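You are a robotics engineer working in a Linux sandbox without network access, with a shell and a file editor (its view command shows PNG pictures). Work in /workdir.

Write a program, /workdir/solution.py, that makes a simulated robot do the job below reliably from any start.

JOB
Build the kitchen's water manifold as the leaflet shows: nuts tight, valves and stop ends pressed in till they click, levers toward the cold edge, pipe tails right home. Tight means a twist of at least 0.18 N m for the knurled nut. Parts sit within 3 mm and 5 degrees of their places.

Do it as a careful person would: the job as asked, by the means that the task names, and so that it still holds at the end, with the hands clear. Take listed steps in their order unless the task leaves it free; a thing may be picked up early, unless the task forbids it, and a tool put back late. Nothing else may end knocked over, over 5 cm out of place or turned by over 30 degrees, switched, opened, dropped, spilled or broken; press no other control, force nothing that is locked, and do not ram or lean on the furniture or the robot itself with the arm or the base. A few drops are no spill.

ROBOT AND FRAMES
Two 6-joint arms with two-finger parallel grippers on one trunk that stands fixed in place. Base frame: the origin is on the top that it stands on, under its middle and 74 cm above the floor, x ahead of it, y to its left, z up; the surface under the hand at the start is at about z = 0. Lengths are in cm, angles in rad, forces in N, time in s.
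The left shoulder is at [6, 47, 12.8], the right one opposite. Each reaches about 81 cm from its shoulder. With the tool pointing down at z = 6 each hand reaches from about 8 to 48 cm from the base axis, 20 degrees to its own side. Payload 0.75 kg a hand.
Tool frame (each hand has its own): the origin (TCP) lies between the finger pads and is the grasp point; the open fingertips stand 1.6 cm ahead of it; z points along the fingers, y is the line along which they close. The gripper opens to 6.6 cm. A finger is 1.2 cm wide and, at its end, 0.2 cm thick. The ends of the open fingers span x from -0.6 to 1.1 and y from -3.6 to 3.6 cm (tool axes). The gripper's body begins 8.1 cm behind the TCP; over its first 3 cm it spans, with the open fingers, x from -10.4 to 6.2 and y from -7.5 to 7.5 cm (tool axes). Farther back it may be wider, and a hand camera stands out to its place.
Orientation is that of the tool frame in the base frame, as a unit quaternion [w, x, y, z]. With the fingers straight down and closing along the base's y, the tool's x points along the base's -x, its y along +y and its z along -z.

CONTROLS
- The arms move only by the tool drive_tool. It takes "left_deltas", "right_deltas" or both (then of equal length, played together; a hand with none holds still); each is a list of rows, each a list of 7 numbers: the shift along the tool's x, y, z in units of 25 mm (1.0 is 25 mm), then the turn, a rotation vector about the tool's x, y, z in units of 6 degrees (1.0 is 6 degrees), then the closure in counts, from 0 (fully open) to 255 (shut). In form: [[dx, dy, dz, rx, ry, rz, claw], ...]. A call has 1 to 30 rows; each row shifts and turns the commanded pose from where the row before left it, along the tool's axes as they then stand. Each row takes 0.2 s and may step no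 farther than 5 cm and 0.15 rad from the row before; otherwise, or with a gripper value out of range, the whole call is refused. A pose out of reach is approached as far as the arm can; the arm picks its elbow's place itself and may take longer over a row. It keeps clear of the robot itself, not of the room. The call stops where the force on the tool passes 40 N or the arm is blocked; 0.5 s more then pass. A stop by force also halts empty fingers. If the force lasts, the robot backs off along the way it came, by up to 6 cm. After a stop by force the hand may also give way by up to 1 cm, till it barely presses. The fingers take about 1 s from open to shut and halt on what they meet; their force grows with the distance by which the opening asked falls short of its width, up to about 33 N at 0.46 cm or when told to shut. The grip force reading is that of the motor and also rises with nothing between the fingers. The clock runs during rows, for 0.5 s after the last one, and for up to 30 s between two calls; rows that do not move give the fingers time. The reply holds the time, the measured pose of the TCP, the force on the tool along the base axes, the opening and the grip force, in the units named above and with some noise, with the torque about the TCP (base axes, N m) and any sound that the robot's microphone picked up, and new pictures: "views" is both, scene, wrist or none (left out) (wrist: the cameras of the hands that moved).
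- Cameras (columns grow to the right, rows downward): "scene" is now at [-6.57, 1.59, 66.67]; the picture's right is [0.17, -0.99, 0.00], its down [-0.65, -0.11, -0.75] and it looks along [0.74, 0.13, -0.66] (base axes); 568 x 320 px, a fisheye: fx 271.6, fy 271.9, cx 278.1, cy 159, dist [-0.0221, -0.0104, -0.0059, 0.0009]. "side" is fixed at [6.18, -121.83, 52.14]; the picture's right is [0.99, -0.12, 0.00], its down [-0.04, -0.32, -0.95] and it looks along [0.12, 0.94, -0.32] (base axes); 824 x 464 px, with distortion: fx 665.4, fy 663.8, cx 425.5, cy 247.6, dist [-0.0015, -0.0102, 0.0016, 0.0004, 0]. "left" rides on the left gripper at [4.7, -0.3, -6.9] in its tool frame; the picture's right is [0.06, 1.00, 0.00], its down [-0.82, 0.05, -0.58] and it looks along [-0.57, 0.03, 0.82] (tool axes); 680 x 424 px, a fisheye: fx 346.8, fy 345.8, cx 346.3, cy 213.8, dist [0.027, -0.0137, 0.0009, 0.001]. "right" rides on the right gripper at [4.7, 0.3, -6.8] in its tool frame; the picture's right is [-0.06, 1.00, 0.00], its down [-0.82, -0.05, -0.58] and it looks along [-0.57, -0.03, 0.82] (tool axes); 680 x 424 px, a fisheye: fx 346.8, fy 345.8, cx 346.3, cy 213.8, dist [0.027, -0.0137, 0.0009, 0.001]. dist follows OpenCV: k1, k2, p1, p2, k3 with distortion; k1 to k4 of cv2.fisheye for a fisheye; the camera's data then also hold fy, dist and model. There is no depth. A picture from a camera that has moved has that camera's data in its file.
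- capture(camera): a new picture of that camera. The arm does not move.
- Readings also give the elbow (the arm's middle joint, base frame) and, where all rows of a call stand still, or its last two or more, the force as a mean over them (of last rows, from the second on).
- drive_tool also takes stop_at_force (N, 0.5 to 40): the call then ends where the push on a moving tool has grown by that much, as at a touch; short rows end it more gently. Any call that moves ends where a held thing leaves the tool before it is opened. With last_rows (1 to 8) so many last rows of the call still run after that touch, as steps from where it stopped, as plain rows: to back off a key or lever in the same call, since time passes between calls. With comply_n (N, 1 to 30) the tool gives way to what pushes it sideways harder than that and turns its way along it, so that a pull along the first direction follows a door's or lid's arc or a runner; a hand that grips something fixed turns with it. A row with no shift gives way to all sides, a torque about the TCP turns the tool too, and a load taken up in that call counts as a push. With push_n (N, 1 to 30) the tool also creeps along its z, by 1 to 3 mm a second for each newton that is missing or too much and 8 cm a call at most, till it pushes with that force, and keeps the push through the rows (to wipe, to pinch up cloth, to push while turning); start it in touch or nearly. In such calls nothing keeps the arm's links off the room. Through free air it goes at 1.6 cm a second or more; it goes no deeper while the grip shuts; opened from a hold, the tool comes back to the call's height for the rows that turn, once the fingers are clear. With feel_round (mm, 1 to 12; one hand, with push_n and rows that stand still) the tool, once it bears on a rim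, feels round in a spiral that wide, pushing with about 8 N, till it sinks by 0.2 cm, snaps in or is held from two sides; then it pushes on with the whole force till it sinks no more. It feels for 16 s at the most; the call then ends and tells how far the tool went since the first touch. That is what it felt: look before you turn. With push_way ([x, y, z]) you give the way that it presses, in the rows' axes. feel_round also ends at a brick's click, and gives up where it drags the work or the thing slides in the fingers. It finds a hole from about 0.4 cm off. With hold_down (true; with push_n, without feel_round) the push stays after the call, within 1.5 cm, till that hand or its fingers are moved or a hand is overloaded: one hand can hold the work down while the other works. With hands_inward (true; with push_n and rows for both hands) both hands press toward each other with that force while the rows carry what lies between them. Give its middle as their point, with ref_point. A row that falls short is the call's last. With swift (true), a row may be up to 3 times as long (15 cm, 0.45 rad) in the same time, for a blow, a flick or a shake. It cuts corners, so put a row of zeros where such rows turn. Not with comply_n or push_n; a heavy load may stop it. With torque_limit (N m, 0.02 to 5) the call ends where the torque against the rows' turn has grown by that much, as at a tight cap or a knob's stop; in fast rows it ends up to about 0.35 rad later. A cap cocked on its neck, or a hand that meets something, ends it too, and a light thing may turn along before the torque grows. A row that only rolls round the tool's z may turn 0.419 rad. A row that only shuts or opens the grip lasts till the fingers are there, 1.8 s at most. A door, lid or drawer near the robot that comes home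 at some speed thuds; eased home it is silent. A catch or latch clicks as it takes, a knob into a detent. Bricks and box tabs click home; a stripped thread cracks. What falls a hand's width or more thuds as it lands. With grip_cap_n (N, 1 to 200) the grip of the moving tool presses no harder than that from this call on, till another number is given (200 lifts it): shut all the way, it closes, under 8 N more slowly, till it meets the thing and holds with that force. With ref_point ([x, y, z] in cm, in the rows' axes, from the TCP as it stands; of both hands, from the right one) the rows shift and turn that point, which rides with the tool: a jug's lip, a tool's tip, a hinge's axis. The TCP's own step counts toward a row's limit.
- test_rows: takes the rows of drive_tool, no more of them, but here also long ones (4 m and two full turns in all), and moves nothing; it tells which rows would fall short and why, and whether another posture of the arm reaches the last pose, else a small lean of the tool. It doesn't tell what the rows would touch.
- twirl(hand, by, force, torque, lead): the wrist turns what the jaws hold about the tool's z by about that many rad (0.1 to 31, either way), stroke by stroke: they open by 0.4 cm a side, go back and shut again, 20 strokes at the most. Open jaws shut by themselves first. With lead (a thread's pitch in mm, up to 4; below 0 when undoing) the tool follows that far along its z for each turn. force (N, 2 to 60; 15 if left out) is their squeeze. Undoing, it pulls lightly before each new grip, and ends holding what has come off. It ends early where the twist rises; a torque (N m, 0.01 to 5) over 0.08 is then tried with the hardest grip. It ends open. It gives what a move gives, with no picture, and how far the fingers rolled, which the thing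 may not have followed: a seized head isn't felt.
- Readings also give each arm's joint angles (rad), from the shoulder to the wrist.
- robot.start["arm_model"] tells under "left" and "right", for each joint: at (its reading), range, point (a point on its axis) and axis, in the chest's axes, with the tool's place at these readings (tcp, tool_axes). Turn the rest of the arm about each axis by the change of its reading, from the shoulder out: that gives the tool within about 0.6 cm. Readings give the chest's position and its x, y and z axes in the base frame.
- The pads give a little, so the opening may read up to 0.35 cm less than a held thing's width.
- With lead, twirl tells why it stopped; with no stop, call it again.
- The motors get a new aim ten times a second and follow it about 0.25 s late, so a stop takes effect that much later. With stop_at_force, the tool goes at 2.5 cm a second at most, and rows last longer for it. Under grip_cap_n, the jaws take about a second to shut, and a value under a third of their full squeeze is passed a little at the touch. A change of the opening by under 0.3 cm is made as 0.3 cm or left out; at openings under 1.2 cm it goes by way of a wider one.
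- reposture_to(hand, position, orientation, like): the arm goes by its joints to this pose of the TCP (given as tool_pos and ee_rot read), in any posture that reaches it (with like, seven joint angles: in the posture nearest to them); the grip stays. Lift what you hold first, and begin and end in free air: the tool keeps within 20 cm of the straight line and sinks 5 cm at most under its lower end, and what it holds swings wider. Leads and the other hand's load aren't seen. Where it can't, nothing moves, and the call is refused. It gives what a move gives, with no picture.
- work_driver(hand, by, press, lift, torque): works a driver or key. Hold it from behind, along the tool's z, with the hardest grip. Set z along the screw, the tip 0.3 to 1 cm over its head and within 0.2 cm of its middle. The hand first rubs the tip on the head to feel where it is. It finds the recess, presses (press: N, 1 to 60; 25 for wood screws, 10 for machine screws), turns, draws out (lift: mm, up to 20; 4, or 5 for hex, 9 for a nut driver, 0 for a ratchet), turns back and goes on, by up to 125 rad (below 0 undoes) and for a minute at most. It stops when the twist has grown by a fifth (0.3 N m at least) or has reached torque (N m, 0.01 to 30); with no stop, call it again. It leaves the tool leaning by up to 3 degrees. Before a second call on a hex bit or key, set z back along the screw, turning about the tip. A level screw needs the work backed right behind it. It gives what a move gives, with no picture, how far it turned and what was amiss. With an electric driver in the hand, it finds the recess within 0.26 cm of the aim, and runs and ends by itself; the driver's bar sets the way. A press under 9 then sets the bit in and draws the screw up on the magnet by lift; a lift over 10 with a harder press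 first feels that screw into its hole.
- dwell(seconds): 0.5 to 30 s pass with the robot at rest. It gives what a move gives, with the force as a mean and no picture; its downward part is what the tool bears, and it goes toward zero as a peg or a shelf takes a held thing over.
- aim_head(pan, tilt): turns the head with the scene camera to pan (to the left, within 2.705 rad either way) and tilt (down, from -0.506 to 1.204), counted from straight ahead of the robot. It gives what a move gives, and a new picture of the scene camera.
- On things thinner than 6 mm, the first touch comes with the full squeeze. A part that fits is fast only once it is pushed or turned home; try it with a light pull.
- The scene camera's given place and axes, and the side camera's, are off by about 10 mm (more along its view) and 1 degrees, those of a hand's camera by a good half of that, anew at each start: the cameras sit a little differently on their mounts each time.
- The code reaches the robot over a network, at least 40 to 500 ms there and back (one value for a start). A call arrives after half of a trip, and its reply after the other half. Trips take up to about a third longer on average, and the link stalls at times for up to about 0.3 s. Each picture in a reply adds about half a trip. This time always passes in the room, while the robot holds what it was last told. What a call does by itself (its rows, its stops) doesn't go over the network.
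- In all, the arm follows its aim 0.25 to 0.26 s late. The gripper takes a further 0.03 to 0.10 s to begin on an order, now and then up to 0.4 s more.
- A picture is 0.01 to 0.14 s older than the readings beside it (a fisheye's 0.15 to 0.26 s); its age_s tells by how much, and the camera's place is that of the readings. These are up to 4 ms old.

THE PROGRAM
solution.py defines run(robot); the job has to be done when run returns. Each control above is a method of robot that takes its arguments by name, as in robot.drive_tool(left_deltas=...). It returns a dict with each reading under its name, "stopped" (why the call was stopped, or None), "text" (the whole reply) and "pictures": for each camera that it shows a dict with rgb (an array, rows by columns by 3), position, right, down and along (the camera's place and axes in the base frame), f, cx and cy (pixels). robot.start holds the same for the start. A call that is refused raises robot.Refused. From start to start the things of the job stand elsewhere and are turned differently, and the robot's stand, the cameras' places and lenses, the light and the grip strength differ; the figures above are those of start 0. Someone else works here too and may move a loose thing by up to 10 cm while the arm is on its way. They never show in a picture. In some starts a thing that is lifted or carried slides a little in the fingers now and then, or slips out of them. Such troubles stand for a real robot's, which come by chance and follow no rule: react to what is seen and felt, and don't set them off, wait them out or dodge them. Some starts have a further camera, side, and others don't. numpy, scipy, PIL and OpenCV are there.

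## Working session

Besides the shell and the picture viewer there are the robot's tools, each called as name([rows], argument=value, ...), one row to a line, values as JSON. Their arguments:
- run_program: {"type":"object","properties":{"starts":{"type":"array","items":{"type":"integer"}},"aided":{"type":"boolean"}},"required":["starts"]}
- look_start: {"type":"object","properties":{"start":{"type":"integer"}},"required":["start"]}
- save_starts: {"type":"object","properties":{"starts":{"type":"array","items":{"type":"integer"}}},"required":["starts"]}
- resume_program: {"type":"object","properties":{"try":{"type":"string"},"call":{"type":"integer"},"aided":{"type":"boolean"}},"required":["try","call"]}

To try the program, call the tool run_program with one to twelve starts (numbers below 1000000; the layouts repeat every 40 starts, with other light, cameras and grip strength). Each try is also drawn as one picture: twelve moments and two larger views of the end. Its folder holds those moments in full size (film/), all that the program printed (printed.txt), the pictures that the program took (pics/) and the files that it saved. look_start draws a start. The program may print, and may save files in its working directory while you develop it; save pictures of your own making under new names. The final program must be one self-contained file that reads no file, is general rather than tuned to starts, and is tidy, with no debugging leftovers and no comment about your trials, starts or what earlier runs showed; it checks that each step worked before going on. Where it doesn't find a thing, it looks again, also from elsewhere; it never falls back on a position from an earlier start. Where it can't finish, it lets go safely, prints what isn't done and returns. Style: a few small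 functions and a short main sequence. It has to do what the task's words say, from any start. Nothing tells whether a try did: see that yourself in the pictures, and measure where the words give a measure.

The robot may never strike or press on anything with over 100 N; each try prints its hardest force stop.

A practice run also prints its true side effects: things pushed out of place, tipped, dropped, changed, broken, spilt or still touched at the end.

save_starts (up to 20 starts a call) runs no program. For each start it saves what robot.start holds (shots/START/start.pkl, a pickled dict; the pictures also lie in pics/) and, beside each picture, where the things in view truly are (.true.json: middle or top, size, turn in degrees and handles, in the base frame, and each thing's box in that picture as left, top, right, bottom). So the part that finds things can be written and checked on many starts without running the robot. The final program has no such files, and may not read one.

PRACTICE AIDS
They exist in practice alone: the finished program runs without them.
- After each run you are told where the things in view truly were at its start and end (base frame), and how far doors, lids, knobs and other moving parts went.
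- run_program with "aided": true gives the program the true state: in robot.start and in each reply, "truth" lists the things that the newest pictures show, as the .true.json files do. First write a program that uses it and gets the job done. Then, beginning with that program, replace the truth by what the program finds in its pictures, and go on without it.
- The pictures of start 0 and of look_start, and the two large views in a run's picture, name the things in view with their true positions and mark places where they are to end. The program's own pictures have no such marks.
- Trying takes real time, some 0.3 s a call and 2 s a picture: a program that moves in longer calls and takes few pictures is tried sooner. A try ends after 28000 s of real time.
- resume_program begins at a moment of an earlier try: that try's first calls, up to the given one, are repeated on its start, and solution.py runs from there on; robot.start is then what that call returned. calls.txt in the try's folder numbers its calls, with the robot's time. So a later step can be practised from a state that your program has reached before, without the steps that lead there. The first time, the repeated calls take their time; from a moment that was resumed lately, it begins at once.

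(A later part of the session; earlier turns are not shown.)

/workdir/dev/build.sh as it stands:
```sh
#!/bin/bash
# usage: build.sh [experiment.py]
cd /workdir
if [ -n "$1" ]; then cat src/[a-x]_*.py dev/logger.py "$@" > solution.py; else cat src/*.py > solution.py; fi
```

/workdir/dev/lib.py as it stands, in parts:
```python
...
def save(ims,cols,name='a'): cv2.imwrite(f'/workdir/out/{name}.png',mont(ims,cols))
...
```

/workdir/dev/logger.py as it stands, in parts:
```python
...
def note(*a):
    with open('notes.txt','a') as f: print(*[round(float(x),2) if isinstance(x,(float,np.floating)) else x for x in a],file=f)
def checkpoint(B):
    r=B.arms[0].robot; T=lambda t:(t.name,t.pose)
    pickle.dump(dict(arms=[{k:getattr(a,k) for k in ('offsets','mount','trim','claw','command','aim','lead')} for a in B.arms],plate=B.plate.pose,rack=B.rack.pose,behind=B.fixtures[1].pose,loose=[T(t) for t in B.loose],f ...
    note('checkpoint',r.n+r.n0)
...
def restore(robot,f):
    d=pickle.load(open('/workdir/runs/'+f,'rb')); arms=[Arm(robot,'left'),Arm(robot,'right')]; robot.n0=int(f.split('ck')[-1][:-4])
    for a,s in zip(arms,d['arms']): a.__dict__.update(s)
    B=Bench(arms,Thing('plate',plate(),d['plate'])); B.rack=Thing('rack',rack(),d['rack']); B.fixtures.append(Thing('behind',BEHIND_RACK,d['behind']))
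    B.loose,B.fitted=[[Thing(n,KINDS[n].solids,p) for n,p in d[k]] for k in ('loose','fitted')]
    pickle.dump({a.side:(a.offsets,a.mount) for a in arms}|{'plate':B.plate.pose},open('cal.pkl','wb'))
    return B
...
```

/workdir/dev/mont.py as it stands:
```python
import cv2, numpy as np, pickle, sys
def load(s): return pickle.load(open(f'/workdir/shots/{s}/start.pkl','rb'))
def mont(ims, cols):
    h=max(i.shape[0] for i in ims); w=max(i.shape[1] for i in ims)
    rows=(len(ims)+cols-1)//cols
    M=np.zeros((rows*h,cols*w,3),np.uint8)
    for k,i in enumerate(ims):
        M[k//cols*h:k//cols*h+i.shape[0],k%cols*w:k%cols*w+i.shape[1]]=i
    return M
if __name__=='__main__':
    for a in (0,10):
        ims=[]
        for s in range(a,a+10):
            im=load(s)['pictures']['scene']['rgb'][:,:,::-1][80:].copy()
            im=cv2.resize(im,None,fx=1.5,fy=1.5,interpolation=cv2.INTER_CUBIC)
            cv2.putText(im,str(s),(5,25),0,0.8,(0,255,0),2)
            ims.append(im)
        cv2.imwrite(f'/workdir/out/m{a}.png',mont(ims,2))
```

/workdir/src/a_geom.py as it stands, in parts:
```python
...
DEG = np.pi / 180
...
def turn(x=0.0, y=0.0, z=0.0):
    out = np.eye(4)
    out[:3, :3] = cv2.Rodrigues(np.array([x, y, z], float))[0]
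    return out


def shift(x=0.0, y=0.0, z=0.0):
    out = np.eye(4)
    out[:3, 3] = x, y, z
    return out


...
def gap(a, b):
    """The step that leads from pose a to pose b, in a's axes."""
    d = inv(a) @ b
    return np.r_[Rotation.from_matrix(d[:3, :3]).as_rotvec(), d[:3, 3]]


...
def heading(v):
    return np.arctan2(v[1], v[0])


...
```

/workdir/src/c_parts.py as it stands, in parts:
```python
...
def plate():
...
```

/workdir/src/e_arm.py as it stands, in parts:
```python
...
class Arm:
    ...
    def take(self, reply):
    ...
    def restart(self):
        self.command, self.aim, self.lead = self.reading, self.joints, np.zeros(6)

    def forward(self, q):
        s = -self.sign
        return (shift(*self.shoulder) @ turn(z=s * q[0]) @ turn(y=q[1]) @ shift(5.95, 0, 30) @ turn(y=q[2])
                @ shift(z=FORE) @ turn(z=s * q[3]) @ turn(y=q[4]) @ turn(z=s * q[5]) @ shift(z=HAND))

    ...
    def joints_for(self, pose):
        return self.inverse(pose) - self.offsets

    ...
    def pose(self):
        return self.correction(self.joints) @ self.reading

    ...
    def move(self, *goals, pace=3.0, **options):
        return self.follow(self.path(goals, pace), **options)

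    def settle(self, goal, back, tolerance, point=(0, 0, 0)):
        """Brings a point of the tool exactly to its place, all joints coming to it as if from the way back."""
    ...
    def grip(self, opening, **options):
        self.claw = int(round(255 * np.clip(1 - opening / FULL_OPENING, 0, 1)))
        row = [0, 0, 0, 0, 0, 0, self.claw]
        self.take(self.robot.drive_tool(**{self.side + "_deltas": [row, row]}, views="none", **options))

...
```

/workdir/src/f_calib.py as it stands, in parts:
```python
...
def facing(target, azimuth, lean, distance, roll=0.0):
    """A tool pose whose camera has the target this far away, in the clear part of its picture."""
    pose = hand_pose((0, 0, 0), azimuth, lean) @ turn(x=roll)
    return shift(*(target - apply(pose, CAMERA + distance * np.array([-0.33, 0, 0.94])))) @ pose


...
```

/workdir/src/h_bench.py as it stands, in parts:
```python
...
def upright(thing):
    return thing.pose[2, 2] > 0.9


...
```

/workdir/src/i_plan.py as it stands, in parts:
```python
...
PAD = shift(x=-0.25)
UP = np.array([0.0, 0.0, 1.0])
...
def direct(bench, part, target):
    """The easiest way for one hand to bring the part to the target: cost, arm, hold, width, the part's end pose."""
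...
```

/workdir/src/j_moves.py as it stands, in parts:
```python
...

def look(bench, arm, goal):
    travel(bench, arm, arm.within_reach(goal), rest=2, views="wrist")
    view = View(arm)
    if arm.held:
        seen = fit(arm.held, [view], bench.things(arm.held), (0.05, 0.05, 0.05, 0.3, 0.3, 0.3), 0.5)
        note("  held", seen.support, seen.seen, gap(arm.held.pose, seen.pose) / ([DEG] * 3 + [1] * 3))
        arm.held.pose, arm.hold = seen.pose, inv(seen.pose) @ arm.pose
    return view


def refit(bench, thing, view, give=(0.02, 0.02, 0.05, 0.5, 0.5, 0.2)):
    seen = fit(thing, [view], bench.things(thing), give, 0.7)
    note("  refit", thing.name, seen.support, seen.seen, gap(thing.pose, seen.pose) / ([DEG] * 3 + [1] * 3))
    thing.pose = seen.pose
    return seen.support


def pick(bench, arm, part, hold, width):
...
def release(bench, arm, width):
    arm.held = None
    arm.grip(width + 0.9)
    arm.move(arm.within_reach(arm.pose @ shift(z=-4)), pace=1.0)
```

```bash
cd /workdir; cat runs/013_start6/notes.txt; ls runs/013_start6/pics; cd dev; python3 - <<'E'
from lib import *
fs=sorted(glob.glob('../runs/013_start6/pics/*_left.png'))
save([cv2.imread(f) for f in fs[-4:]],2)
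E
```

```text
clamp 0.07 left [ 1. -0. -0.]
  travel 0 None 0.5 29
  refit clamp 0.94 117 [0.27 0.26 0.11 0.03 0.   0.21]
  settle [-0.03 -0.09  0.05] [ 0.47  0.31 -0.22 -1.22  0.33  1.21] [-1.  1.  1.  1. -1. -1.] [ 0.49 -0.08 -0.78 -1.23  0.47  0.95]
  at [ 0.09 -0.32 -0.14  0.11  0.03 -0.07] [2.4 0.6 4.4]
  gripped 1.97 [ 0.17 -0.39 -0.15  0.06 -0.01  0.03] [0.  0.5 6. ]
  lifted 1.97 [-0.27 -0.49  0.17  0.11 -0.02 -0.23] [-1.   0.2 -7.7]
  travel 10 None 0.5 20
  held 0.78 120 [ 1.71  0.58  0.11 -0.13  0.09 -0.23]
  refit plate 0.89 58 [ 0.03  0.03  0.09  0.07 -0.07 -0.04]
  settle [-0.01 -0.06  0.3 ] [-0.77  0.23  0.21  1.7  -0.44 -1.49] [ 1.  1.  1. -1. -1.  1.] [-0.28  0.14 -0.57  0.46  0.03 -0.54]
  settle [-0.01 -0.05 -0.01] [-0.14  0.05 -0.19  0.15  0.31 -0.23] [ 1.  1.  1. -1. -1.  1.] [-0.43  0.2  -0.77  0.61  0.34 -0.77]
  down 1.6 [-0.17  0.01  0.05 -0.07 -0.04  1.65] [ 0.1 -3.1  2.5] None []
  down 1.2 [-0.18  0.    0.   -0.12 -0.04  1.3 ] [ 0.5 -2.9  2.5] None []
  down 0.8 [-0.21  0.    0.04 -0.09 -0.03  0.85] [ 0.  -3.3  2.6] None []
  down 0.4 [-0.05 -0.01 -0.01 -0.1  -0.03  0.47] [ 0.1 -2.5  2.5] None []
  down 0 [-0.07 -0.01  0.1  -0.17 -0.02  0.08] [ 0.  -2.2  3.5] None []
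  down -0.3 [-0.16  0.07  0.12 -0.16 -0.01 -0.17] [ 0.5 -2.4  4. ] None []
["left joints allow a turn about the tool's z of: [2.967, -3.142]"]
  travel 0 None 0.5 4
  refit plate 0.89 76 [ 0.02 -0.1   0.05 -0.03  0.04  0.1 ]
  refit clamp 0.87 56 [ 0.08  0.05 -0.21  0.21 -0.01  0.21]
result [ 0.02  0.14 -0.14  0.02 -0.06 -0.06]
checkpoint 98
clamp 0.78 left [ 1. -0. -0.]
  travel 0 None 0.5 23
  refit clamp 0.93 122 [0.06 0.16 0.27 0.03 0.05 0.07]
  settle [-0.2   0.06 -0.39] [ 1.01 -0.37 -0.24 -2.18  0.14  1.66] [-1.  1.  1.  1. -1.  1.] [ 0.58 -0.17 -1.01 -1.57  0.48  0.89]
  settle [ 0.06 -0.02 -0.05] [ 0.03 -0.08  0.05 -0.06  0.14  0.68] [-1.  1.  1.  1. -1.  1.] [ 0.61 -0.25 -0.96 -1.62  0.61  1.58]
  at [-0.2   0.01 -0.91  0.   -0.02 -0.61] [ 0.8  0.1 18.1]
  gripped 1.97 [-0.27 -0.5  -1.08 -0.15 -0.   -0.59] [-0.8 -0.8 16.2]
  lifted 1.97 [ 0.55  0.05 -0.71  0.12 -0.11 -0.05] [-1.  -0.3 -7.6]
  travel 10 None 0.5 20
  held 0.82 110 [-0.77 -0.68  0.85 -0.11 -0.05 -0.26]
  refit plate 0.88 60 [ 0.03 -0.01 -0.04  0.09  0.04 -0.03]
  settle [-0.04  0.01  0.52] [-0.56  0.59  0.    1.34 -0.29 -1.63] [-1.  1.  1.  1. -1. -1.] [ 0.06  0.35 -0.96 -0.28  0.32 -0.05]
  settle [ 0.01 -0.04  0.02] [-0.04 -0.1   0.17  0.02 -0.18 -0.14] [-1.  1.  1.  1. -1. -1.] [ 0.01  0.25 -0.79 -0.26  0.14 -0.19]
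  down 1.6 [-0.03  0.05  0.22 -0.08 -0.14  1.57] [ 2.1 -3.1  3.6] None []
  down 1.2 [ 0.04 -0.04  0.26 -0.04 -0.12  1.17] [ 2.3 -3.2  3.7] None []
  down 0.8 [-0.04  0.05  0.27 -0.05 -0.13  1.06] [ 4.2 -6.8 14.1] None []
  down 0.4 [ 0.2   0.29 -0.17 -0.16 -0.05  0.44] [ 2.1 -3.9  2.7] None []
  down 0 [ 0.19  0.45 -0.12 -0.16 -0.05  0.04] [ 1.7 -4.6  2.3] None []
  down -0.3 [ 0.35  0.28 -0.11 -0.15 -0.04 -0.2 ] [ 1.4 -2.7  3.1] None []
["left joints allow a turn about the tool's z of: [2.443, -3.491]"]
  travel 0 None 0.5 4
  refit plate 0.87 58 [ 0.07  0.01 -0.03 -0.02 -0.05 -0.05]
  refit clamp 0.68 61 [ 0.04  0.17 -0.13  0.12  0.    0.03]
result [ 0.29  0.6  -0.2   0.05 -0.07 -0.25]
checkpoint 119
106_left.json
106_left.png
110_left.json
110_left.png
116_left.json
116_left.png
126_left.json
126_left.png
130_left.json
130_left.png
132_left.json
132_left.png
140_left.json
140_left.png
150_left.json
150_left.png
153_left.json
153_left.png
```

View /workdir/out/a.png

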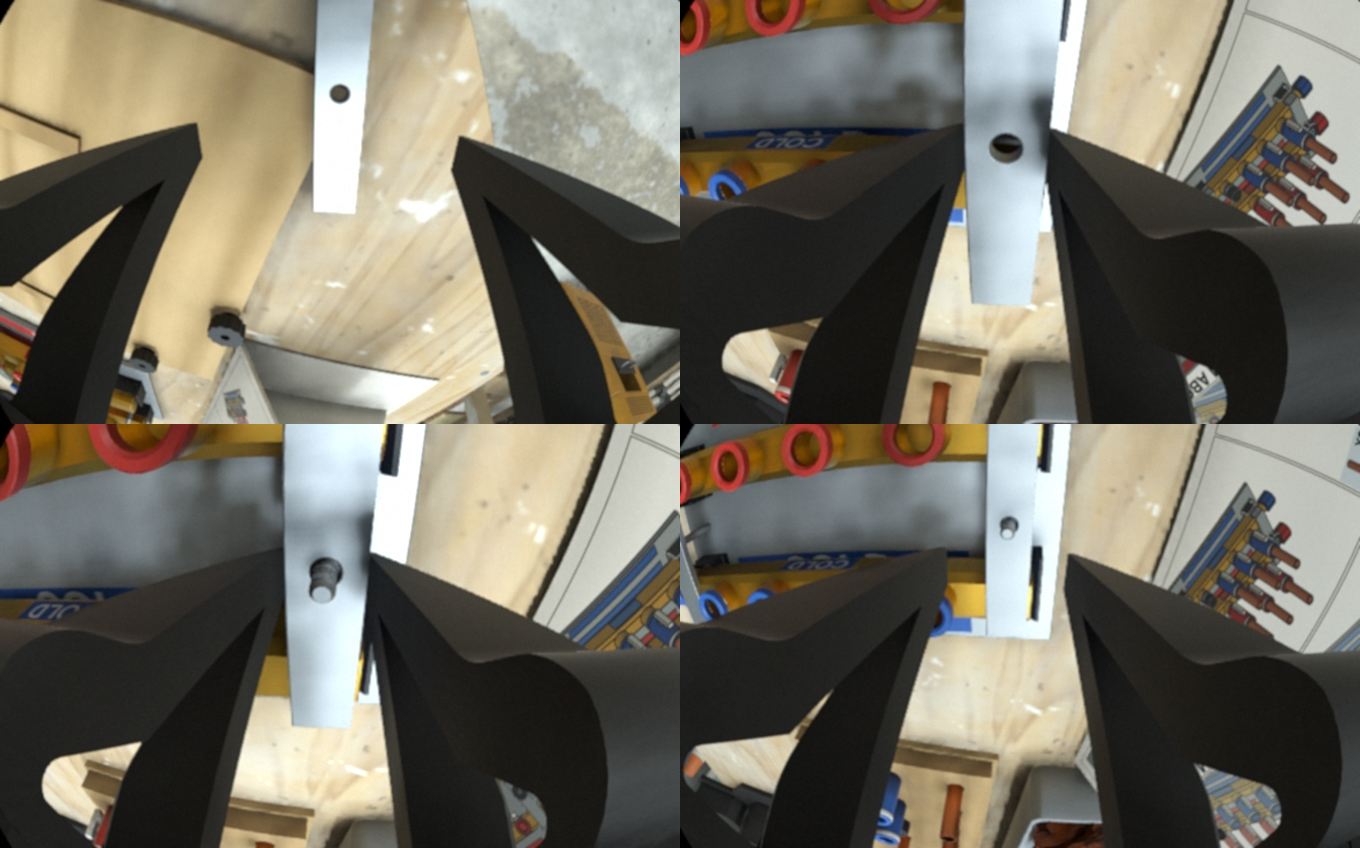

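```bash
cd /workdir; cat > dev/ex.py <<'E'
def sounds(arm): 
    return [l[:400] for l in arm.reply['text'].split('\n') if not l.startswith(('left_','right_','time','chest','head','truth','left joints','right joints'))]
def descend(arm,target,hs):
    for h in hs:
        s=arm.move(shift(z=h)@target@arm.hold,pace=.3); note('  down',h,gap(target,arm.held.pose)/U,arm.force,s and s[:40],[k for k in ('click','thud','crack') if k in arm.reply['text']])
        if s: break
def resync(arm,goal):
    q=arm.joints_for(goal); P=arm.forward(q); x,y,z,w=Rotation.from_matrix(P[:3,:3]).as_quat()
    t=arm.reply['time']
    arm.take(arm.robot.reposture_to(hand=arm.side,position=P[:3,3].tolist(),orientation=[w,x,y,z],like=np.insert(q,2,0).tolist()))
    arm.command,arm.aim,arm.lead=P,q,np.zeros(6); note('resync',(q-arm.joints)/DEG,arm.reply['time']-t,sounds(arm))
def still(arm,n=2,**kw):
    arm.take(arm.robot.drive_tool(**{arm.side+'_deltas':[[0,0,0,0,0,0,arm.claw]]*n},**{'views':'none',**kw}))
E
cat > dev/e11.py <<'E'
def main(robot):
    B=restore(robot,'013_start6/ck119.pkl')
    for x in (-10.8,10.8):
        part=[t for t in B.loose if t.name=='nut'][0]; local=shift(x,0,5.4)
        c,arm,hold,width,sym=direct(B,part,B.plate.pose@local); note('nut',c,arm.side,hold[:3,0]); local=local@sym
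        hold=hold@inv(PAD)@shift(z=.1)
        pick(B,arm,part,hold,width); note('hold',inv(arm.hold)[:3,3])
        v=look(B,arm,shift(z=3)@B.plate.pose@local@arm.hold); refit(B,B.plate,v,(.005,.005,.05,.5,.5,.1)); note('hold',inv(arm.hold)[:3,3])
        T=B.plate.pose@local
        arm.settle(shift(z=1)@T@arm.hold,2*UP,.1); descend(arm,T,(.4,0))
        still(arm,10,push_n=4,views='wrist'); note('push',gap(T,arm.held.pose)/U,arm.force,sounds(arm))
        for k in range(5):
            t=arm.reply['time']
            arm.take(robot.twirl(hand=arm.side,by=20,lead=1.0,force=15,torque=.22)); note('twirl',arm.reply['time']-t,gap(T,arm.held.pose)/U,arm.force,arm.opening,arm.joints,arm.reply['stopped'],sounds(arm))
            arm.claw=int(255*(1-arm.opening/6.6))
            still(arm,2,views='wrist')
            if arm.reply['stopped']: break
        arm.restart(); arm.held=None; arm.move(arm.pose@shift(z=-4),pace=1); resync(arm,arm.pose@shift(z=-2))
        B.loose.remove(part); B.fitted.append(part)
        v=look(B,arm,facing(T[:3,3]+(0,0,1),heading(-arm.pose[:3,0]),0,16)); refit(B,B.plate,v,(.005,.005,.05,.5,.5,.1)); refit(B,part,v,(.03,.03,.05,.5,.5,.5)); note('result',gap(B.plate.pose@local,part.pose)/U)
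        checkpoint(B); break
E
dev/build.sh dev/ex.py dev/e11.py
```

```text
(no output)
```

resume_program(try="013_start6", call=119, aided=true)

```text
start 6: the program ran to its end; ended at 647 s after 27 calls; force stops 0; side effects: none; picture: runs/014_start6/film.png
truly, at the start (base frame, cm): manifold wall plate middle [28.6, 7.0, 2.7], turned 7.0 degrees; hot manifold middle [32.5, 35.1, 3.4], turned -90.0 degrees; cold manifold middle [25.7, 35.1, 3.4], turned -90.0 degrees; pipe tail middle [31.5, -32.9, 4.3], turned 180.0 degrees; pipe tail middle [31.5, -38.3, 4.3], turned 180.0 degrees; pipe tail middle [37.9, -16.7, 4.3], turned 180.0 degrees; pipe tail middle [37.9, -22.1, 4.3], turned 180.0 degrees; pipe tail middle [37.9, -27.5, 4.3], turned 180.0 degrees; pipe tail middle [37.9, -32.9, 4.3], turned 180.0 degrees; bridge clamp middle [39.5, 41.1, 1.5], turned -90.0 degrees; bridge clamp middle [47.2, 49.4, 0.7], turned 113.0 degrees; red stem valve middle [24.5, -16.7, 4.2], turned -90.0 degrees; red stem valve middle [24.5, -22.1, 4.2], turned -90.0 degrees; red stem valve middle [24.5, -27.5, 4.2], turned -90.0 degrees; stop end middle [25.1, -32.9, 2.7], turned 180.0 degrees; blue stem valve middle [21.9, -45.4, 1.1], turned -94.0 degrees
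truly, at the end (base frame, cm): manifold wall plate middle [28.6, 7.1, 2.7], turned 7.0 degrees; hot manifold middle [26.5, 10.9, 3.6], turned 7.0 degrees; cold manifold middle [27.4, 3.0, 3.6], turned 7.0 degrees; pipe tail middle [31.5, -32.9, 4.3], turned 180.0 degrees; pipe tail middle [31.5, -38.3, 4.3], turned 180.0 degrees; pipe tail middle [37.9, -16.7, 4.3], turned 180.0 degrees; pipe tail middle [37.9, -22.1, 4.3], turned 180.0 degrees; pipe tail middle [37.9, -27.5, 4.3], turned 180.0 degrees; pipe tail middle [37.9, -32.9, 4.3], turned 180.0 degrees; bridge clamp middle [17.8, 5.8, 3.8], turned -76.0 degrees; bridge clamp middle [39.3, 8.4, 3.8], turned 97.0 degrees; red stem valve middle [24.5, -16.7, 4.2], turned -90.0 degrees; red stem valve middle [24.5, -22.1, 4.2], turned -90.0 degrees; red stem valve middle [24.5, -27.5, 4.2], turned -90.0 degrees; stop end middle [25.1, -32.9, 2.7], turned 180.0 degrees; blue stem valve middle [21.9, -45.4, 1.1], turned -94.0 degrees
```

```bash
cd /workdir; cat runs/014_start6/notes.txt; cd dev; python3 - <<'E'
from lib import *
fs=sorted(glob.glob('../runs/014_start6/pics/*_left.png'))[-9:]
print(fs)
save([cv2.imread(f)[20:320,140:560] for f in fs],3)
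E
```

```text
nut 0.03 left [-0.97  0.26 -0.  ]
  travel 0 None 0.5 14
  refit nut 0.69 60 [ 0.39  0.39  0.61 -0.06  0.12  0.35]
  settle [ 0.19 -0.16  0.25] [ 0.25  0.21  0.16 -0.97  0.23  0.65] [ 1.  1.  1. -1. -1.  1.] [ 0.27  0.46 -0.63 -1.23  0.37  0.45]
  settle [-0.03  0.09 -0.02] [-0.03 -0.02 -0.01  0.24 -0.17 -0.16] [ 1.  1.  1. -1. -1.  1.] [ 0.24  0.44 -0.64 -0.99  0.19  0.3 ]
  at [-0.25 -0.35 -0.02 -0.1  -0.09 -0.17] [1.1 0.9 7.4]
  gripped 2.32 [-0.24 -0.24  0.08 -0.04 -0.12 -0.04] [-5.1  2.4  6.2]
  lifted 2.32 [ 0.01  0.44  0.36  0.13 -0.1   0.26] [-2.   0.8 -6.4]
hold [0.05 0.11 1.84]
  travel 0 None 0.12 18
  held 0.42 73 [ 0.14 -1.53 -0.59 -0.02 -0.07  0.07]
  refit plate 0.94 81 [-0.13  0.1  -0.14  0.02  0.01 -0.  ]
hold [0.05 0.04 1.77]
  settle [ 0.21 -0.08 -0.01] [-0.29 -0.27  0.48  1.35 -0.23 -0.46] [-1.  1.  1.  1. -1. -1.] [-0.06  0.17 -0.16  0.36 -0.04 -0.17]
  settle [-0.01 -0.01 -0.12] [-0.01 -0.16 -0.04  0.03  0.06 -0.06] [-1.  1.  1.  1. -1. -1.] [-0.06  0.01 -0.2   0.39  0.02 -0.23]
  down 0.4 [-0.06 -0.09  0.17 -0.03 -0.03  0.52] [ 1.2 -2.8  4.2] None []
  down 0 [-0.08  0.01  0.2  -0.03  0.01  0.11] [ 0.8 -2.8  3.9] None []
push [-0.03 -0.1   0.23  0.03 -0.02 -0.17] [ 0.6 -4.3 12.9] []
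twirl 76.2 [  -3.34    1.15 -160.71    0.66   -0.05   -1.09] [-0.7  1.8  2.6] 2.16 [ 1.32  0.39  1.6  -0.07  1.15 -2.68] the arm has no room for the strokes ['fingers rolled: 2.827', 'strokes: 5', 'stopped: the arm has no room for the strokes']
twirl 60.5 [  4.85  -3.68 175.9    0.37  -0.13  -1.19] [ 0.7 -1.3  2.5] 6.59 [ 1.34  0.4   1.59 -0.1   1.16 -3.06] None ['fingers rolled: 3.159', 'strokes: 3']
twirl 33.1 [  -5.04    3.4  -160.2     0.05   -0.22   -1.18] [ 0.3 -1.4  3.1] 2.54 [ 1.34  0.4   1.6  -0.08  1.18 -2.65] the grip shut on nothing ['fingers rolled: 0.279', 'strokes: 1', 'stopped: the grip shut on nothing']
twirl 23.5 [  -5.66    3.69 -157.53   -0.21   -0.19   -1.1 ] [2.1 5.4 4.8] 2.51 [ 1.34  0.4   1.59 -0.08  1.19 -2.6 ] the grip shut on nothing ['fingers rolled: 0.0', 'strokes: 0', 'stopped: the grip shut on nothing']
twirl 9.7 [  -6.17    3.67 -157.38   -0.23   -0.2    -1.12] [ 0.6 10.8  0. ] 2.51 [ 1.34  0.4   1.59 -0.08  1.19 -2.6 ] the jaws are shut, and hold nothing ['fingers rolled: 0.0', 'strokes: 0', 'stopped: the jaws are shut, and hold nothing']
resync [ 0.08 -1.96 -1.36 -0.46  0.78  0.39] 1.1 []
  travel 0 None 0.5 4
  refit plate 0.89 65 [-0.04  0.01 -0.64 -0.03  0.15 -0.02]
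  refit nut 0.64 59 [ 0.1   0.6  -0.03 -0.08 -0.4   0.86]
result [  -5.1     3.46 -156.7     0.03   -0.02   -0.28]
checkpoint 146
['../runs/014_start6/pics/156_left.png', '../runs/014_start6/pics/164_left.png', '../runs/014_start6/pics/170_left.png', '../runs/014_start6/pics/173_left.png', '../runs/014_start6/pics/176_left.png', '../runs/014_start6/pics/179_left.png', '../runs/014_start6/pics/181_left.png', '../runs/014_start6/pics/184_left.png', '../runs/014_start6/pics/187_left.png']
```

View /workdir/out/a.png

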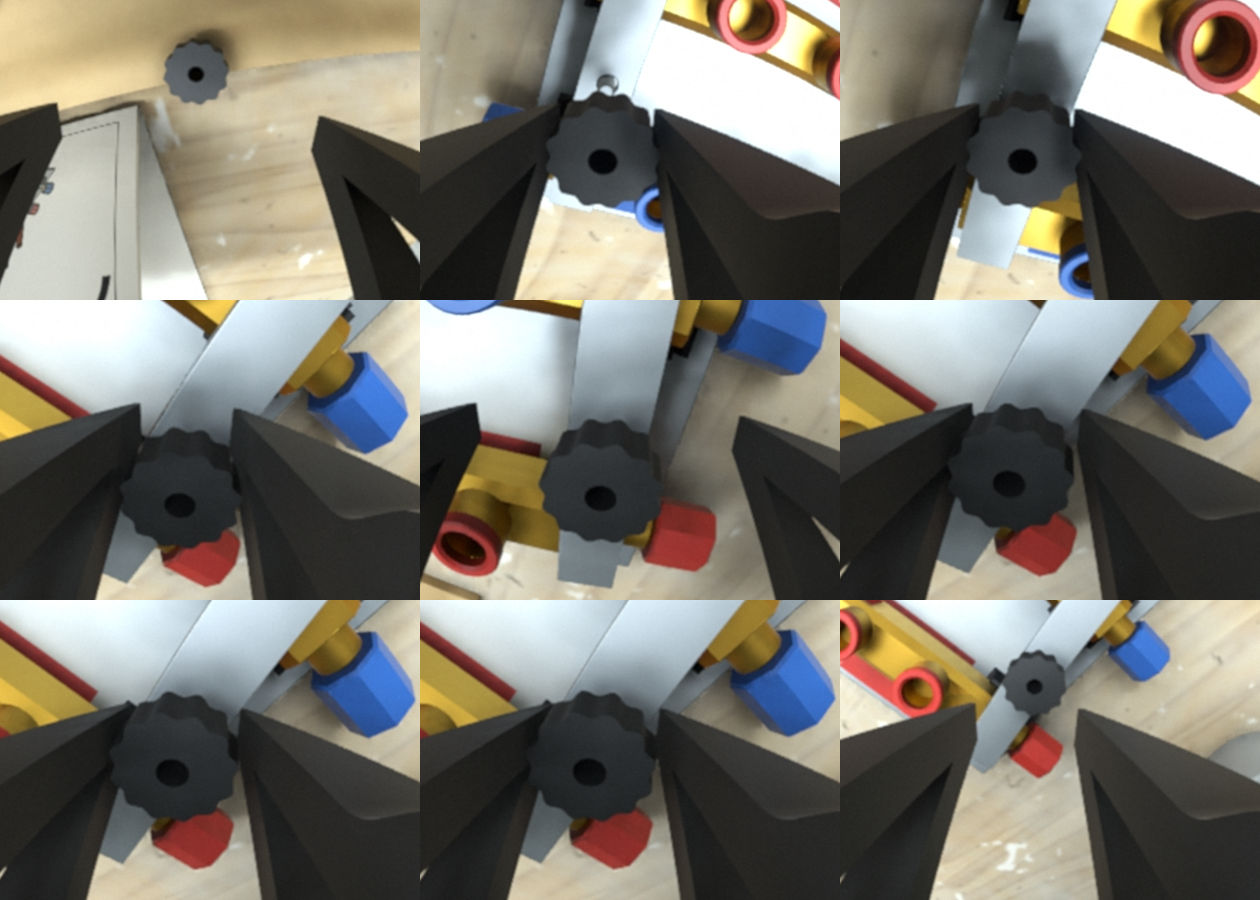

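```bash
cd /workdir; cat >> dev/ex.py <<'E'
def roll(arm,angle,rate=.418,**kw):
    n=int(np.ceil(abs(angle)/rate)); 
    arm.take(arm.robot.drive_tool(**{arm.side+'_deltas':[[0,0,0,0,0,angle/n/(6*DEG),arm.claw]]*n},**{'views':'none',**kw}))
    arm.command=arm.command@turn(z=angle); arm.aim=arm.aim+np.array([0,0,0,0,0,-arm.sign*angle])
    if arm.reply['stopped']: arm.restart()
    return arm.reply['stopped']
def tq(arm): return np.array(arm.reply[arm.side+'_wrist_torque'])
E
cat > dev/e11.py <<'E'
def main(robot):
    B=restore(robot,'013_start6/ck119.pkl')
    for x in (-10.8,10.8):
        part=[t for t in B.loose if t.name=='nut'][0]; local=shift(x,0,5.4)
        c,arm,hold,width,sym=direct(B,part,B.plate.pose@local); note('nut',c,arm.side,hold[:3,0]); local=local@sym
        hold=hold@inv(PAD)@shift(z=-.1)
        pick(B,arm,part,hold,width); note('hold',inv(arm.hold)[:3,3])
        v=look(B,arm,shift(z=3)@B.plate.pose@local@arm.hold); refit(B,B.plate,v,(.005,.005,.05,.5,.5,.1)); note('hold',inv(arm.hold)[:3,3])
        T=B.plate.pose@local
        arm.settle(shift(z=1)@T@arm.hold,2*UP,.1); descend(arm,T,(.4,0,-.4))
        for k in range(12):
            todo=arm.sign*arm.joints[5]+2.7
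            for j in range(4):
                s=roll(arm,todo/4,torque_limit=.15,views='wrist' if j==3 else 'none'); note('roll',k,gap(T,arm.held.pose)/U,arm.force,tq(arm),arm.opening,(arm.aim-arm.joints)/DEG,s,sounds(arm))
                if s: break
            if s: break
            arm.grip(3.4); roll(arm,-5.4); arm.grip(0); note('regrip',gap(T,arm.held.pose)/U,arm.force,tq(arm),arm.opening)
        for j in range(12):
            s=roll(arm,.03); note('creep',gap(T,arm.held.pose)/U,arm.force,tq(arm),arm.opening,(arm.aim-arm.joints)/DEG,s,sounds(arm))
        arm.grip(3.4)
        arm.held=None; arm.move(arm.pose@shift(z=-4),pace=1); resync(arm,arm.pose@shift(z=-2))
        B.loose.remove(part); B.fitted.append(part)
        v=look(B,arm,facing(T[:3,3]+(0,0,1),heading(-arm.pose[:3,0]),0,16)); refit(B,B.plate,v,(.005,.005,.05,.5,.5,.1)); refit(B,part,v,(.03,.03,.05,.5,.5,.5)); note('result',gap(B.plate.pose@local,part.pose)/U)
        checkpoint(B); break
E
dev/build.sh dev/ex.py dev/e11.py
```

```text
(no output)
```

resume_program(try="013_start6", call=119)

```text
start 6: the program ran to its end; ended at 550 s after 83 calls; force stops 0; side effects: none; picture: runs/015_start6/film.png
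truly, at the start (base frame, cm): manifold wall plate middle [28.6, 7.0, 2.7], turned 7.0 degrees; hot manifold middle [32.5, 35.1, 3.4], turned -90.0 degrees; cold manifold middle [25.7, 35.1, 3.4], turned -90.0 degrees; pipe tail middle [31.5, -32.9, 4.3], turned 180.0 degrees; pipe tail middle [31.5, -38.3, 4.3], turned 180.0 degrees; pipe tail middle [37.9, -16.7, 4.3], turned 180.0 degrees; pipe tail middle [37.9, -22.1, 4.3], turned 180.0 degrees; pipe tail middle [37.9, -27.5, 4.3], turned 180.0 degrees; pipe tail middle [37.9, -32.9, 4.3], turned 180.0 degrees; bridge clamp middle [39.5, 41.1, 1.5], turned -90.0 degrees; bridge clamp middle [47.2, 49.4, 0.7], turned 113.0 degrees; red stem valve middle [24.5, -16.7, 4.2], turned -90.0 degrees; red stem valve middle [24.5, -22.1, 4.2], turned -90.0 degrees; red stem valve middle [24.5, -27.5, 4.2], turned -90.0 degrees; stop end middle [25.1, -32.9, 2.7], turned 180.0 degrees; blue stem valve middle [21.9, -45.4, 1.1], turned -94.0 degrees
truly, at the end (base frame, cm): manifold wall plate middle [28.6, 7.0, 2.7], turned 7.0 degrees; hot manifold middle [26.5, 10.7, 3.6], turned 7.0 degrees; cold manifold middle [27.5, 2.8, 3.5], turned 7.0 degrees; pipe tail middle [31.5, -32.9, 4.3], turned 180.0 degrees; pipe tail middle [31.5, -38.3, 4.3], turned 180.0 degrees; pipe tail middle [37.9, -16.7, 4.3], turned 180.0 degrees; pipe tail middle [37.9, -22.1, 4.3], turned 180.0 degrees; pipe tail middle [37.9, -27.5, 4.3], turned 180.0 degrees; pipe tail middle [37.9, -32.9, 4.3], turned 180.0 degrees; bridge clamp middle [18.0, 5.6, 3.8], turned -83.0 degrees; bridge clamp middle [39.4, 8.4, 3.8], turned 97.0 degrees; red stem valve middle [24.5, -16.7, 4.2], turned -90.0 degrees; red stem valve middle [24.5,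 -22.1, 4.2], turned -90.0 degrees; red stem valve middle [24.5, -27.5, 4.2], turned -90.0 degrees; stop end middle [25.1, -32.9, 2.7], turned 180.0 degrees; blue stem valve middle [21.9, -45.4, 1.1], turned -94.0 degrees
```

```bash
cd /workdir; tail -n +16 runs/015_start6/notes.txt | cut -c1-220
```

```text
  settle [-0.   -0.04 -0.03] [-0.08 -0.1  -0.05  0.27  0.03 -0.06] [ 1.  1.  1. -1. -1.  1.] [-0.25  0.32 -0.66  0.71  0.28 -0.57]
  down 0.4 [ 0.23  0.18  0.02  0.02 -0.01  0.5 ] [ 0.6 -2.5  3.9] None []
  down 0 [ 0.31  0.32  0.05  0.03 -0.02  0.04] [ 0.7 -2.3  7.8] None []
  down -0.4 [ 0.24  0.17  0.05  0.03 -0.02  0.03] [ 0.8 -2.6 16.1] None []
roll 0 [ -0.47   1.37 -40.7    0.05   0.     0.02] [-2.   3.  13.6] [-0.04 -0.01  0.06] 2.32 [-0.08  0.2   0.53 -0.05 -0.79 -0.66] None []
roll 0 [ -1.02   2.74 -81.59   0.07   0.04  -0.05] [-1.6  1.6 15.1] [-0.12 -0.03  0.04] 2.32 [-0.19  0.2   0.41 -0.17 -0.84 -1.  ] None []
roll 0 [  -1.84    4.14 -122.62    0.11    0.01   -0.05] [-2.4  6.2 14.7] [-0.24 -0.01  0.04] 2.32 [-0.19  0.2   0.3  -0.17 -1.19 -1.06] None []
roll 0 [  -2.73    5.53 -164.25    0.12   -0.01   -0.08] [-2.4  6.1 16.4] [0.14 0.08 0.04] 2.32 [-0.08  0.2   0.18 -0.05 -1.24 -0.6 ] None []
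regrip [  2.01  -4.5  144.16   0.3   -0.26  -0.56] [-1.3  4.3  1.6] [-0.21 -0.09 -0.02] 2.4
roll 1 [ 1.23 -1.59 67.99 -0.12 -0.28 -0.58] [-1.7  9.6  2.6] [-0.44 -0.08 -0.02] 2.4 [-0.08 -0.31  0.01 -0.17 -0.44 -0.99] None []
roll 1 [ 0.28  1.03 -9.16 -0.24  0.13 -0.63] [-1.3  6.   2.9] [ 0.03 -0.04  0.03] 2.4 [-0.02 -0.31  0.01  0.   -0.56 -0.97] None []
roll 1 [ -0.89   3.52 -86.36   0.14   0.32  -0.62] [0.6 4.  4.2] [-0.05 -0.08  0.05] 2.4 [-0.02 -0.37  0.01  0.29 -0.39 -1.13] None []
roll 1 [  -2.14    5.41 -163.94    0.39   -0.     -0.68] [-0.1  2.7  0. ] [ 0.05 -0.05  0.03] 2.4 [-0.02 -0.37  0.01  0.12 -0.04 -0.71] None []
regrip [  2.18  -4.46 144.58   0.27  -0.27  -0.75] [-1.5  4.6  0.2] [-0.23 -0.12 -0.04] 2.35
roll 2 [ 1.32 -1.43 68.34 -0.17 -0.33 -0.78] [-0.8  7.2  0.9] [-0.52 -0.04  0.05] 2.32 [-0.08 -0.48  0.01 -0.28 -0.39 -1.06] None []
roll 2 [ 0.26  1.39 -9.16 -0.28  0.15 -0.81] [-1.   3.9  4.7] [0.28 0.   0.09] 2.32 [-0.02 -0.48  0.01  0.   -0.56 -0.71] None []
roll 2 [ -0.99   3.46 -86.69   0.13   0.36  -0.82] [0.  3.3 0.6] [ 0.   -0.23  0.02] 2.32 [ 0.1  -0.48 -0.1   0.23 -0.16 -0.66] None []
roll 2 [  -2.13    5.42 -164.19    0.44   -0.01   -0.84] [0.4 2.  0. ] [-0.31 -0.13  0.04] 2.32 [-0.02 -0.6   0.01  0.    0.24 -0.31] None []
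regrip [  2.32  -4.41 144.49   0.28  -0.22  -0.84] [-0.4  4.6  0.7] [-0.17 -0.1  -0.02] 2.4
roll 3 [ 1.35 -1.55 68.   -0.06 -0.25 -0.84] [-0.7  2.8  1.5] [-0.39 -0.1   0.01] 2.4 [-0.02 -0.6   0.01 -0.17 -0.27 -0.66] None []
roll 3 [ 0.24  1.14 -9.15 -0.16  0.08 -0.85] [0.  0.7 0.2] [0.08 0.06 0.06] 2.4 [-0.08 -0.6   0.01  0.   -0.39 -0.89] None []
roll 3 [ -1.16   3.55 -86.58   0.11   0.25  -0.87] [ 0.8 -1.3  3.3] [-0.01 -0.16 -0.02] 2.4 [-0.02 -0.6   0.01  0.12 -0.27 -0.77] None []
roll 3 [  -2.61    5.77 -164.19    0.33    0.01   -0.89] [ 0.1  1.6 -0.6] [ 0.14 -0.13  0.01] 2.4 [-0.02 -0.66  0.01  0.   -0.16 -0.43] None []
regrip [  2.43  -4.7  144.48   0.26  -0.22  -0.91] [ 2.1 -4.5  2.5] [0.21 0.23 0.08] 2.4
roll 4 [ 1.34 -1.55 67.77 -0.11 -0.26 -0.92] [-0.1  3.6  2.1] [-0.39 -0.2  -0.02] 2.38 [-0.08 -0.66  0.01 -0.17 -0.27 -0.48] None []
roll 4 [ 0.31  1.29 -9.15 -0.22  0.12 -0.91] [0.  3.5 2.1] [-0.01  0.03  0.03] 2.35 [-0.02 -0.66  0.01  0.   -0.39 -0.89] None []
roll 4 [ -1.04   3.59 -86.57   0.13   0.3   -0.94] [ 1.8 -3.2  0. ] [-0.04 -0.21  0.06] 2.32 [-0.02 -0.66 -0.1   0.23 -0.04 -0.77] None []
roll 4 [  -2.41    5.67 -164.03    0.38    0.01   -0.98] [ 1.7 -1.8  0.5] [-0.01 -0.13 -0.02] 2.32 [-0.02 -0.66 -0.1   0.    0.13 -0.6 ] None []
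regrip [  2.57  -4.64 144.47   0.22  -0.2   -0.94] [-1.4  3.7 -0.7] [-0.26 -0.17 -0.02] 2.4
roll 5 [ 1.51 -1.62 68.12 -0.06 -0.22 -0.93] [-0.3  1.3  2.1] [-0.22  0.04  0.04] 2.4 [-0.02 -0.77  0.01 -0.05 -0.16 -0.89] None []
roll 5 [ 0.14  1.09 -9.3  -0.15  0.06 -0.93] [0.5 0.4 0.7] [-0.04 -0.15  0.04] 2.4 [-0.02 -0.77  0.01  0.   -0.16 -0.71] None []
roll 5 [ -1.2    3.67 -86.46   0.11   0.2   -0.93] [-1.   3.6  0.3] [-0.34 -0.15  0.01] 2.4 [-0.02 -0.77  0.01  0.   -0.16 -0.77] None []
roll 5 [  -2.78    5.71 -164.03    0.3    -0.01   -0.96] [ 0.6 -3.1  3.8] [0.23 0.01 0.07] 2.4 [-0.08 -0.77  0.01  0.   -0.16 -0.6 ] None []
regrip [  2.71  -4.6  144.47   0.24  -0.21  -0.95] [ 1.3  2.1 -0.3] [-0.13  0.18 -0.02] 2.4
roll 6 [ 1.5  -1.62 67.78 -0.07 -0.23 -0.96] [-1.1  4.1 -0.1] [-0.51 -0.23 -0.01] 2.4 [-0.08 -0.77  0.01  0.   -0.16 -0.57] None []
roll 6 [ 0.25  1.14 -9.14 -0.16  0.07 -0.95] [0.4 0.4 1.2] [-0.03 -0.05  0.05] 2.4 [-0.02 -0.77  0.01  0.   -0.27 -0.89] None []
roll 6 [ -1.08   3.71 -86.79   0.14   0.27  -0.97] [ 1.1 -1.2  3.5] [-0.01 -0.14  0.08] 2.35 [-0.02 -0.77  0.01  0.23 -0.16 -0.63] None []
roll 6 [  -2.55    5.62 -164.18    0.37   -0.     -0.99] [-1.1  5.6 -0.3] [-0.3  -0.09 -0.02] 2.35 [-0.02 -0.77  0.01  0.    0.02 -0.43] None []
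regrip [  2.5   -4.5  144.32   0.25  -0.24  -1.  ] [ 0.4 -1.9  0.9] [0.07 0.15 0.03] 2.4
roll 7 [ 1.42 -1.39 68.   -0.12 -0.28 -0.98] [-1.   5.  -0.3] [-0.52  0.01  0.04] 2.38 [-0.08 -0.77  0.13 -0.17 -0.27 -0.84] None []
roll 7 [ 0.13  1.46 -8.82 -0.25  0.06 -1.01] [-1.5  3.8  0.2] [-0.2  -0.08  0.13] 2.35 [-0.02 -0.77  0.01 -0.17 -0.39 -1.14] None []
roll 7 [ -0.55   3.07 -56.49  -0.09   0.36  -0.98] [ 0.3 -0.2  0.2] [ 0.15 -0.07 -0.32] 2.32 [0. 0. 0. 0. 0. 0.] stopped in row 4 (left hand): the torque grew by the amount asked; the commanded pose is now the measured o
creep [ -0.55   3.08 -56.24  -0.09   0.36  -0.99] [-0.8  0.5  0.1] [ 0.12 -0.23  0.11] 2.32 [ 0.    0.    0.   -0.11  0.   -1.95] None []
creep [ -0.72   3.13 -56.81  -0.09   0.37  -0.98] [-1.5  6.8  0.5] [-0.28 -0.28  0.25] 2.32 [ 0.11  0.    0.   -0.23  0.   -2.86] None []
creep [ -0.76   3.23 -58.19  -0.08   0.37  -0.99] [-0.5  1.6  0.9] [-0.11 -0.05  0.4 ] 2.32 [ 0.   -0.11  0.11 -0.23  0.   -3.27] None []
creep [ -0.82   3.31 -60.34  -0.08   0.37  -0.97] [-2.5  5.2  0. ] [-0.17 -0.24  0.38] 2.32 [ 0.11 -0.11  0.11 -0.23  0.   -2.81] None []
creep [ -0.82   3.31 -61.47  -0.07   0.39  -0.98] [-1.6  2.2 -1.3] [-0.12 -0.1   0.48] 2.32 [ 0.   -0.11  0.11 -0.23 -0.11 -3.38] None []
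creep [ -0.88   3.39 -63.52  -0.06   0.41  -0.98] [-0.6  5.1 -1.2] [-0.13 -0.17  0.38] 2.32 [ 0.11 -0.11  0.11 -0.23 -0.11 -3.04] None []
creep [ -0.92   3.49 -64.76  -0.06   0.43  -0.98] [0.2 2.9 2.6] [-0.08 -0.07  0.47] 2.32 [ 0.11 -0.11  0.11 -0.23 -0.11 -3.55] None []
creep [ -0.98   3.57 -67.01  -0.04   0.48  -0.96] [-0.9  3.8 -0.7] [-0.15 -0.21  0.34] 2.35 [ 0.23 -0.11  0.11 -0.23 -0.11 -2.98] None []
creep [ -0.91   3.72 -68.35  -0.03   0.51  -0.97] [ 0.7 -1.1  5.2] [ 0.09 -0.07  0.5 ] 2.35 [ 0.11 -0.11  0.11 -0.11 -0.11 -3.27] None []
creep [ -0.91   3.69 -70.06  -0.     0.52  -0.97] [ 1.3  1.6 -0.1] [-0.22 -0.06  0.44] 2.35 [ 0.23  0.    0.11 -0.11 -0.11 -3.32] None []
creep [ -1.03   3.62 -72.38  -0.01   0.55  -0.98] [-0.1  4.6 -0.4] [-0.14 -0.09  0.35] 2.38 [ 0.23  0.    0.11 -0.11 -0.11 -2.69] None []
creep [ -1.07   3.7  -74.81   0.02   0.6   -0.98] [ 1.7 -3.7  4.6] [0.22 0.11 0.16] 2.35 [ 0.29  0.    0.   -0.23 -0.11 -1.95] None []
resync [ 0.1  -0.87 -1.21 -0.01  0.56 -0.12] 1.2 []
  travel 0 None 0.3 4
  refit plate 0.93 77 [ 0.16  0.02  0.24 -0.02  0.   -0.05]
  refit nut 0.67 58 [ 0.69 -0.08 -0.12  0.34 -0.11  0.36]
result [ -0.6    2.97 -76.02  -0.05   0.13  -0.6 ]
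checkpoint 202
```

```bash
cd /workdir
cat > dev/e12.py <<'E'
def main(robot):
    B=restore(robot,'015_start6/ck202.pkl')
    B.fitted[-1].pose=B.plate.pose@shift(-10.8,0,4.5)
    for name,x,y,z in (('blue valve',2.4,-4,4.2),('red valve',2.4,4,4.2),('stop end',7.2,-4,4.2),('pipe',2.4,-4,7.7)):
        part=[t for t in B.loose if t.name==name and upright(t)][0]; local=shift(x,y,z)
        c,arm,hold,width,sym=direct(B,part,B.plate.pose@local); note(name,c,arm.side,hold[:3,0],hold[:3,2]); local=local@sym
        pick(B,arm,part,hold,width); note('hold',inv(arm.hold)[:3,3])
        arm.move(shift(z=1.5)@arm.pose)
        v=look(B,arm,shift(z=5)@B.plate.pose@local@arm.hold,(.01,.01,.1,.2,.2,.2)); refit(B,B.plate,v,(.005,.005,.05,.5,.5,.1)); note('hold',inv(arm.hold)[:3,3])
        host=B.fitted[0 if y>0 else 1] if name!='pipe' else B.fitted[-3]; refit(B,host,v,(.005,.005,.02,.3,.3,.2))
        T=host.pose@shift(x,0,2.8)@sym if name!='pipe' else host.pose@shift(0,0,3.5)@sym
        arm.settle(shift(z=3.2 if name=='pipe' else 2.3)@T@arm.hold,2*UP,.1)
        for h in np.arange(2.8 if name=='pipe' else 1.8,-2.5,-.3):
            s=arm.move(shift(z=h)@T@arm.hold,pace=.3); note('  down',h,gap(T,arm.held.pose)/U,arm.force,s and s[:40],sounds(arm))
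            if s or arm.force[2]>32: break
        still(arm,2,views='wrist')
        arm.move(arm.pose)
        release(B,arm,width); B.loose.remove(part); B.fitted.append(part)
        v=look(B,arm,facing(T[:3,3]+(0,0,3),heading(-arm.pose[:3,0]),0.3,18)); refit(B,B.plate,v,(.005,.005,.05,.5,.5,.1)); refit(B,part,v,(.03,.03,.1,.5,.5,.5)); note('result',gap(B.plate.pose@local,part.pose)/U)
        checkpoint(B)
E
python3 - <<'E'
s=open('/workdir/src/j_moves.py').read()
s=s.replace("def look(bench, arm, goal):","def look(bench, arm, goal, give=(0.01, 0.01, 0.05, 0.3, 0.3, 0.3)):").replace("(0.05, 0.05, 0.05, 0.3, 0.3, 0.3), 0.5)","give, 0.5)")
open('/workdir/src/j_moves.py','w').write(s)
E
dev/build.sh dev/ex.py dev/e12.py
```

```text
(no output)
```

resume_program(try="015_start6", call=202)

```text
start 6: the program ran to its end; ended at 800 s after 134 calls; force stops 1, the hardest at 40 N; side effects: none; picture: runs/016_start6/film.png
truly, at the start (base frame, cm): manifold wall plate middle [28.6, 7.0, 2.7], turned 7.0 degrees; hot manifold middle [32.5, 35.1, 3.4], turned -90.0 degrees; cold manifold middle [25.7, 35.1, 3.4], turned -90.0 degrees; pipe tail middle [31.5, -32.9, 4.3], turned 180.0 degrees; pipe tail middle [31.5, -38.3, 4.3], turned 180.0 degrees; pipe tail middle [37.9, -16.7, 4.3], turned 180.0 degrees; pipe tail middle [37.9, -22.1, 4.3], turned 180.0 degrees; pipe tail middle [37.9, -27.5, 4.3], turned 180.0 degrees; pipe tail middle [37.9, -32.9, 4.3], turned 180.0 degrees; bridge clamp middle [39.5, 41.1, 1.5], turned -90.0 degrees; bridge clamp middle [47.2, 49.4, 0.7], turned 113.0 degrees; red stem valve middle [24.5, -16.7, 4.2], turned -90.0 degrees; red stem valve middle [24.5, -22.1, 4.2], turned -90.0 degrees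; red stem valve middle [24.5, -27.5, 4.2], turned -90.0 degrees; stop end middle [25.1, -32.9, 2.7], turned 180.0 degrees; blue stem valve middle [21.9, -45.4, 1.1], turned -94.0 degrees
truly, at the end (base frame, cm): manifold wall plate middle [28.6, 7.0, 2.7], turned 7.0 degrees; hot manifold middle [26.5, 10.7, 3.6], turned 7.0 degrees; cold manifold middle [27.5, 2.9, 3.5], turned 7.0 degrees; pipe tail middle [31.5, -33.0, 4.3], turned -180.0 degrees; pipe tail middle [31.5, -38.4, 4.3], turned 177.0 degrees; pipe tail middle [31.8, 3.7, 12.3], turned -146.0 degrees; pipe tail middle [37.9, -22.2, 4.3], turned -180.0 degrees; pipe tail middle [37.9, -27.6, 4.3], turned -180.0 degrees; pipe tail middle [37.9, -33.0, 4.3], turned -180.0 degrees; bridge clamp middle [18.0, 5.6, 3.8], turned -83.0 degrees; bridge clamp middle [39.4, 8.4, 3.8], turned 97.0 degrees; red stem valve middle [24.6, -16.8, 4.2], turned -90.0 degrees; red stem valve middle [30.6, 10.9, 8.0], turned 7.0 degrees; red stem valve middle [24.6, -27.6, 4.2], turned -90.0 degrees; stop end middle [25.1, -33.0, 2.7], turned 180.0 degrees; blue stem valve middle [21.9, -45.4, 1.1], turned -94.0 degrees
```

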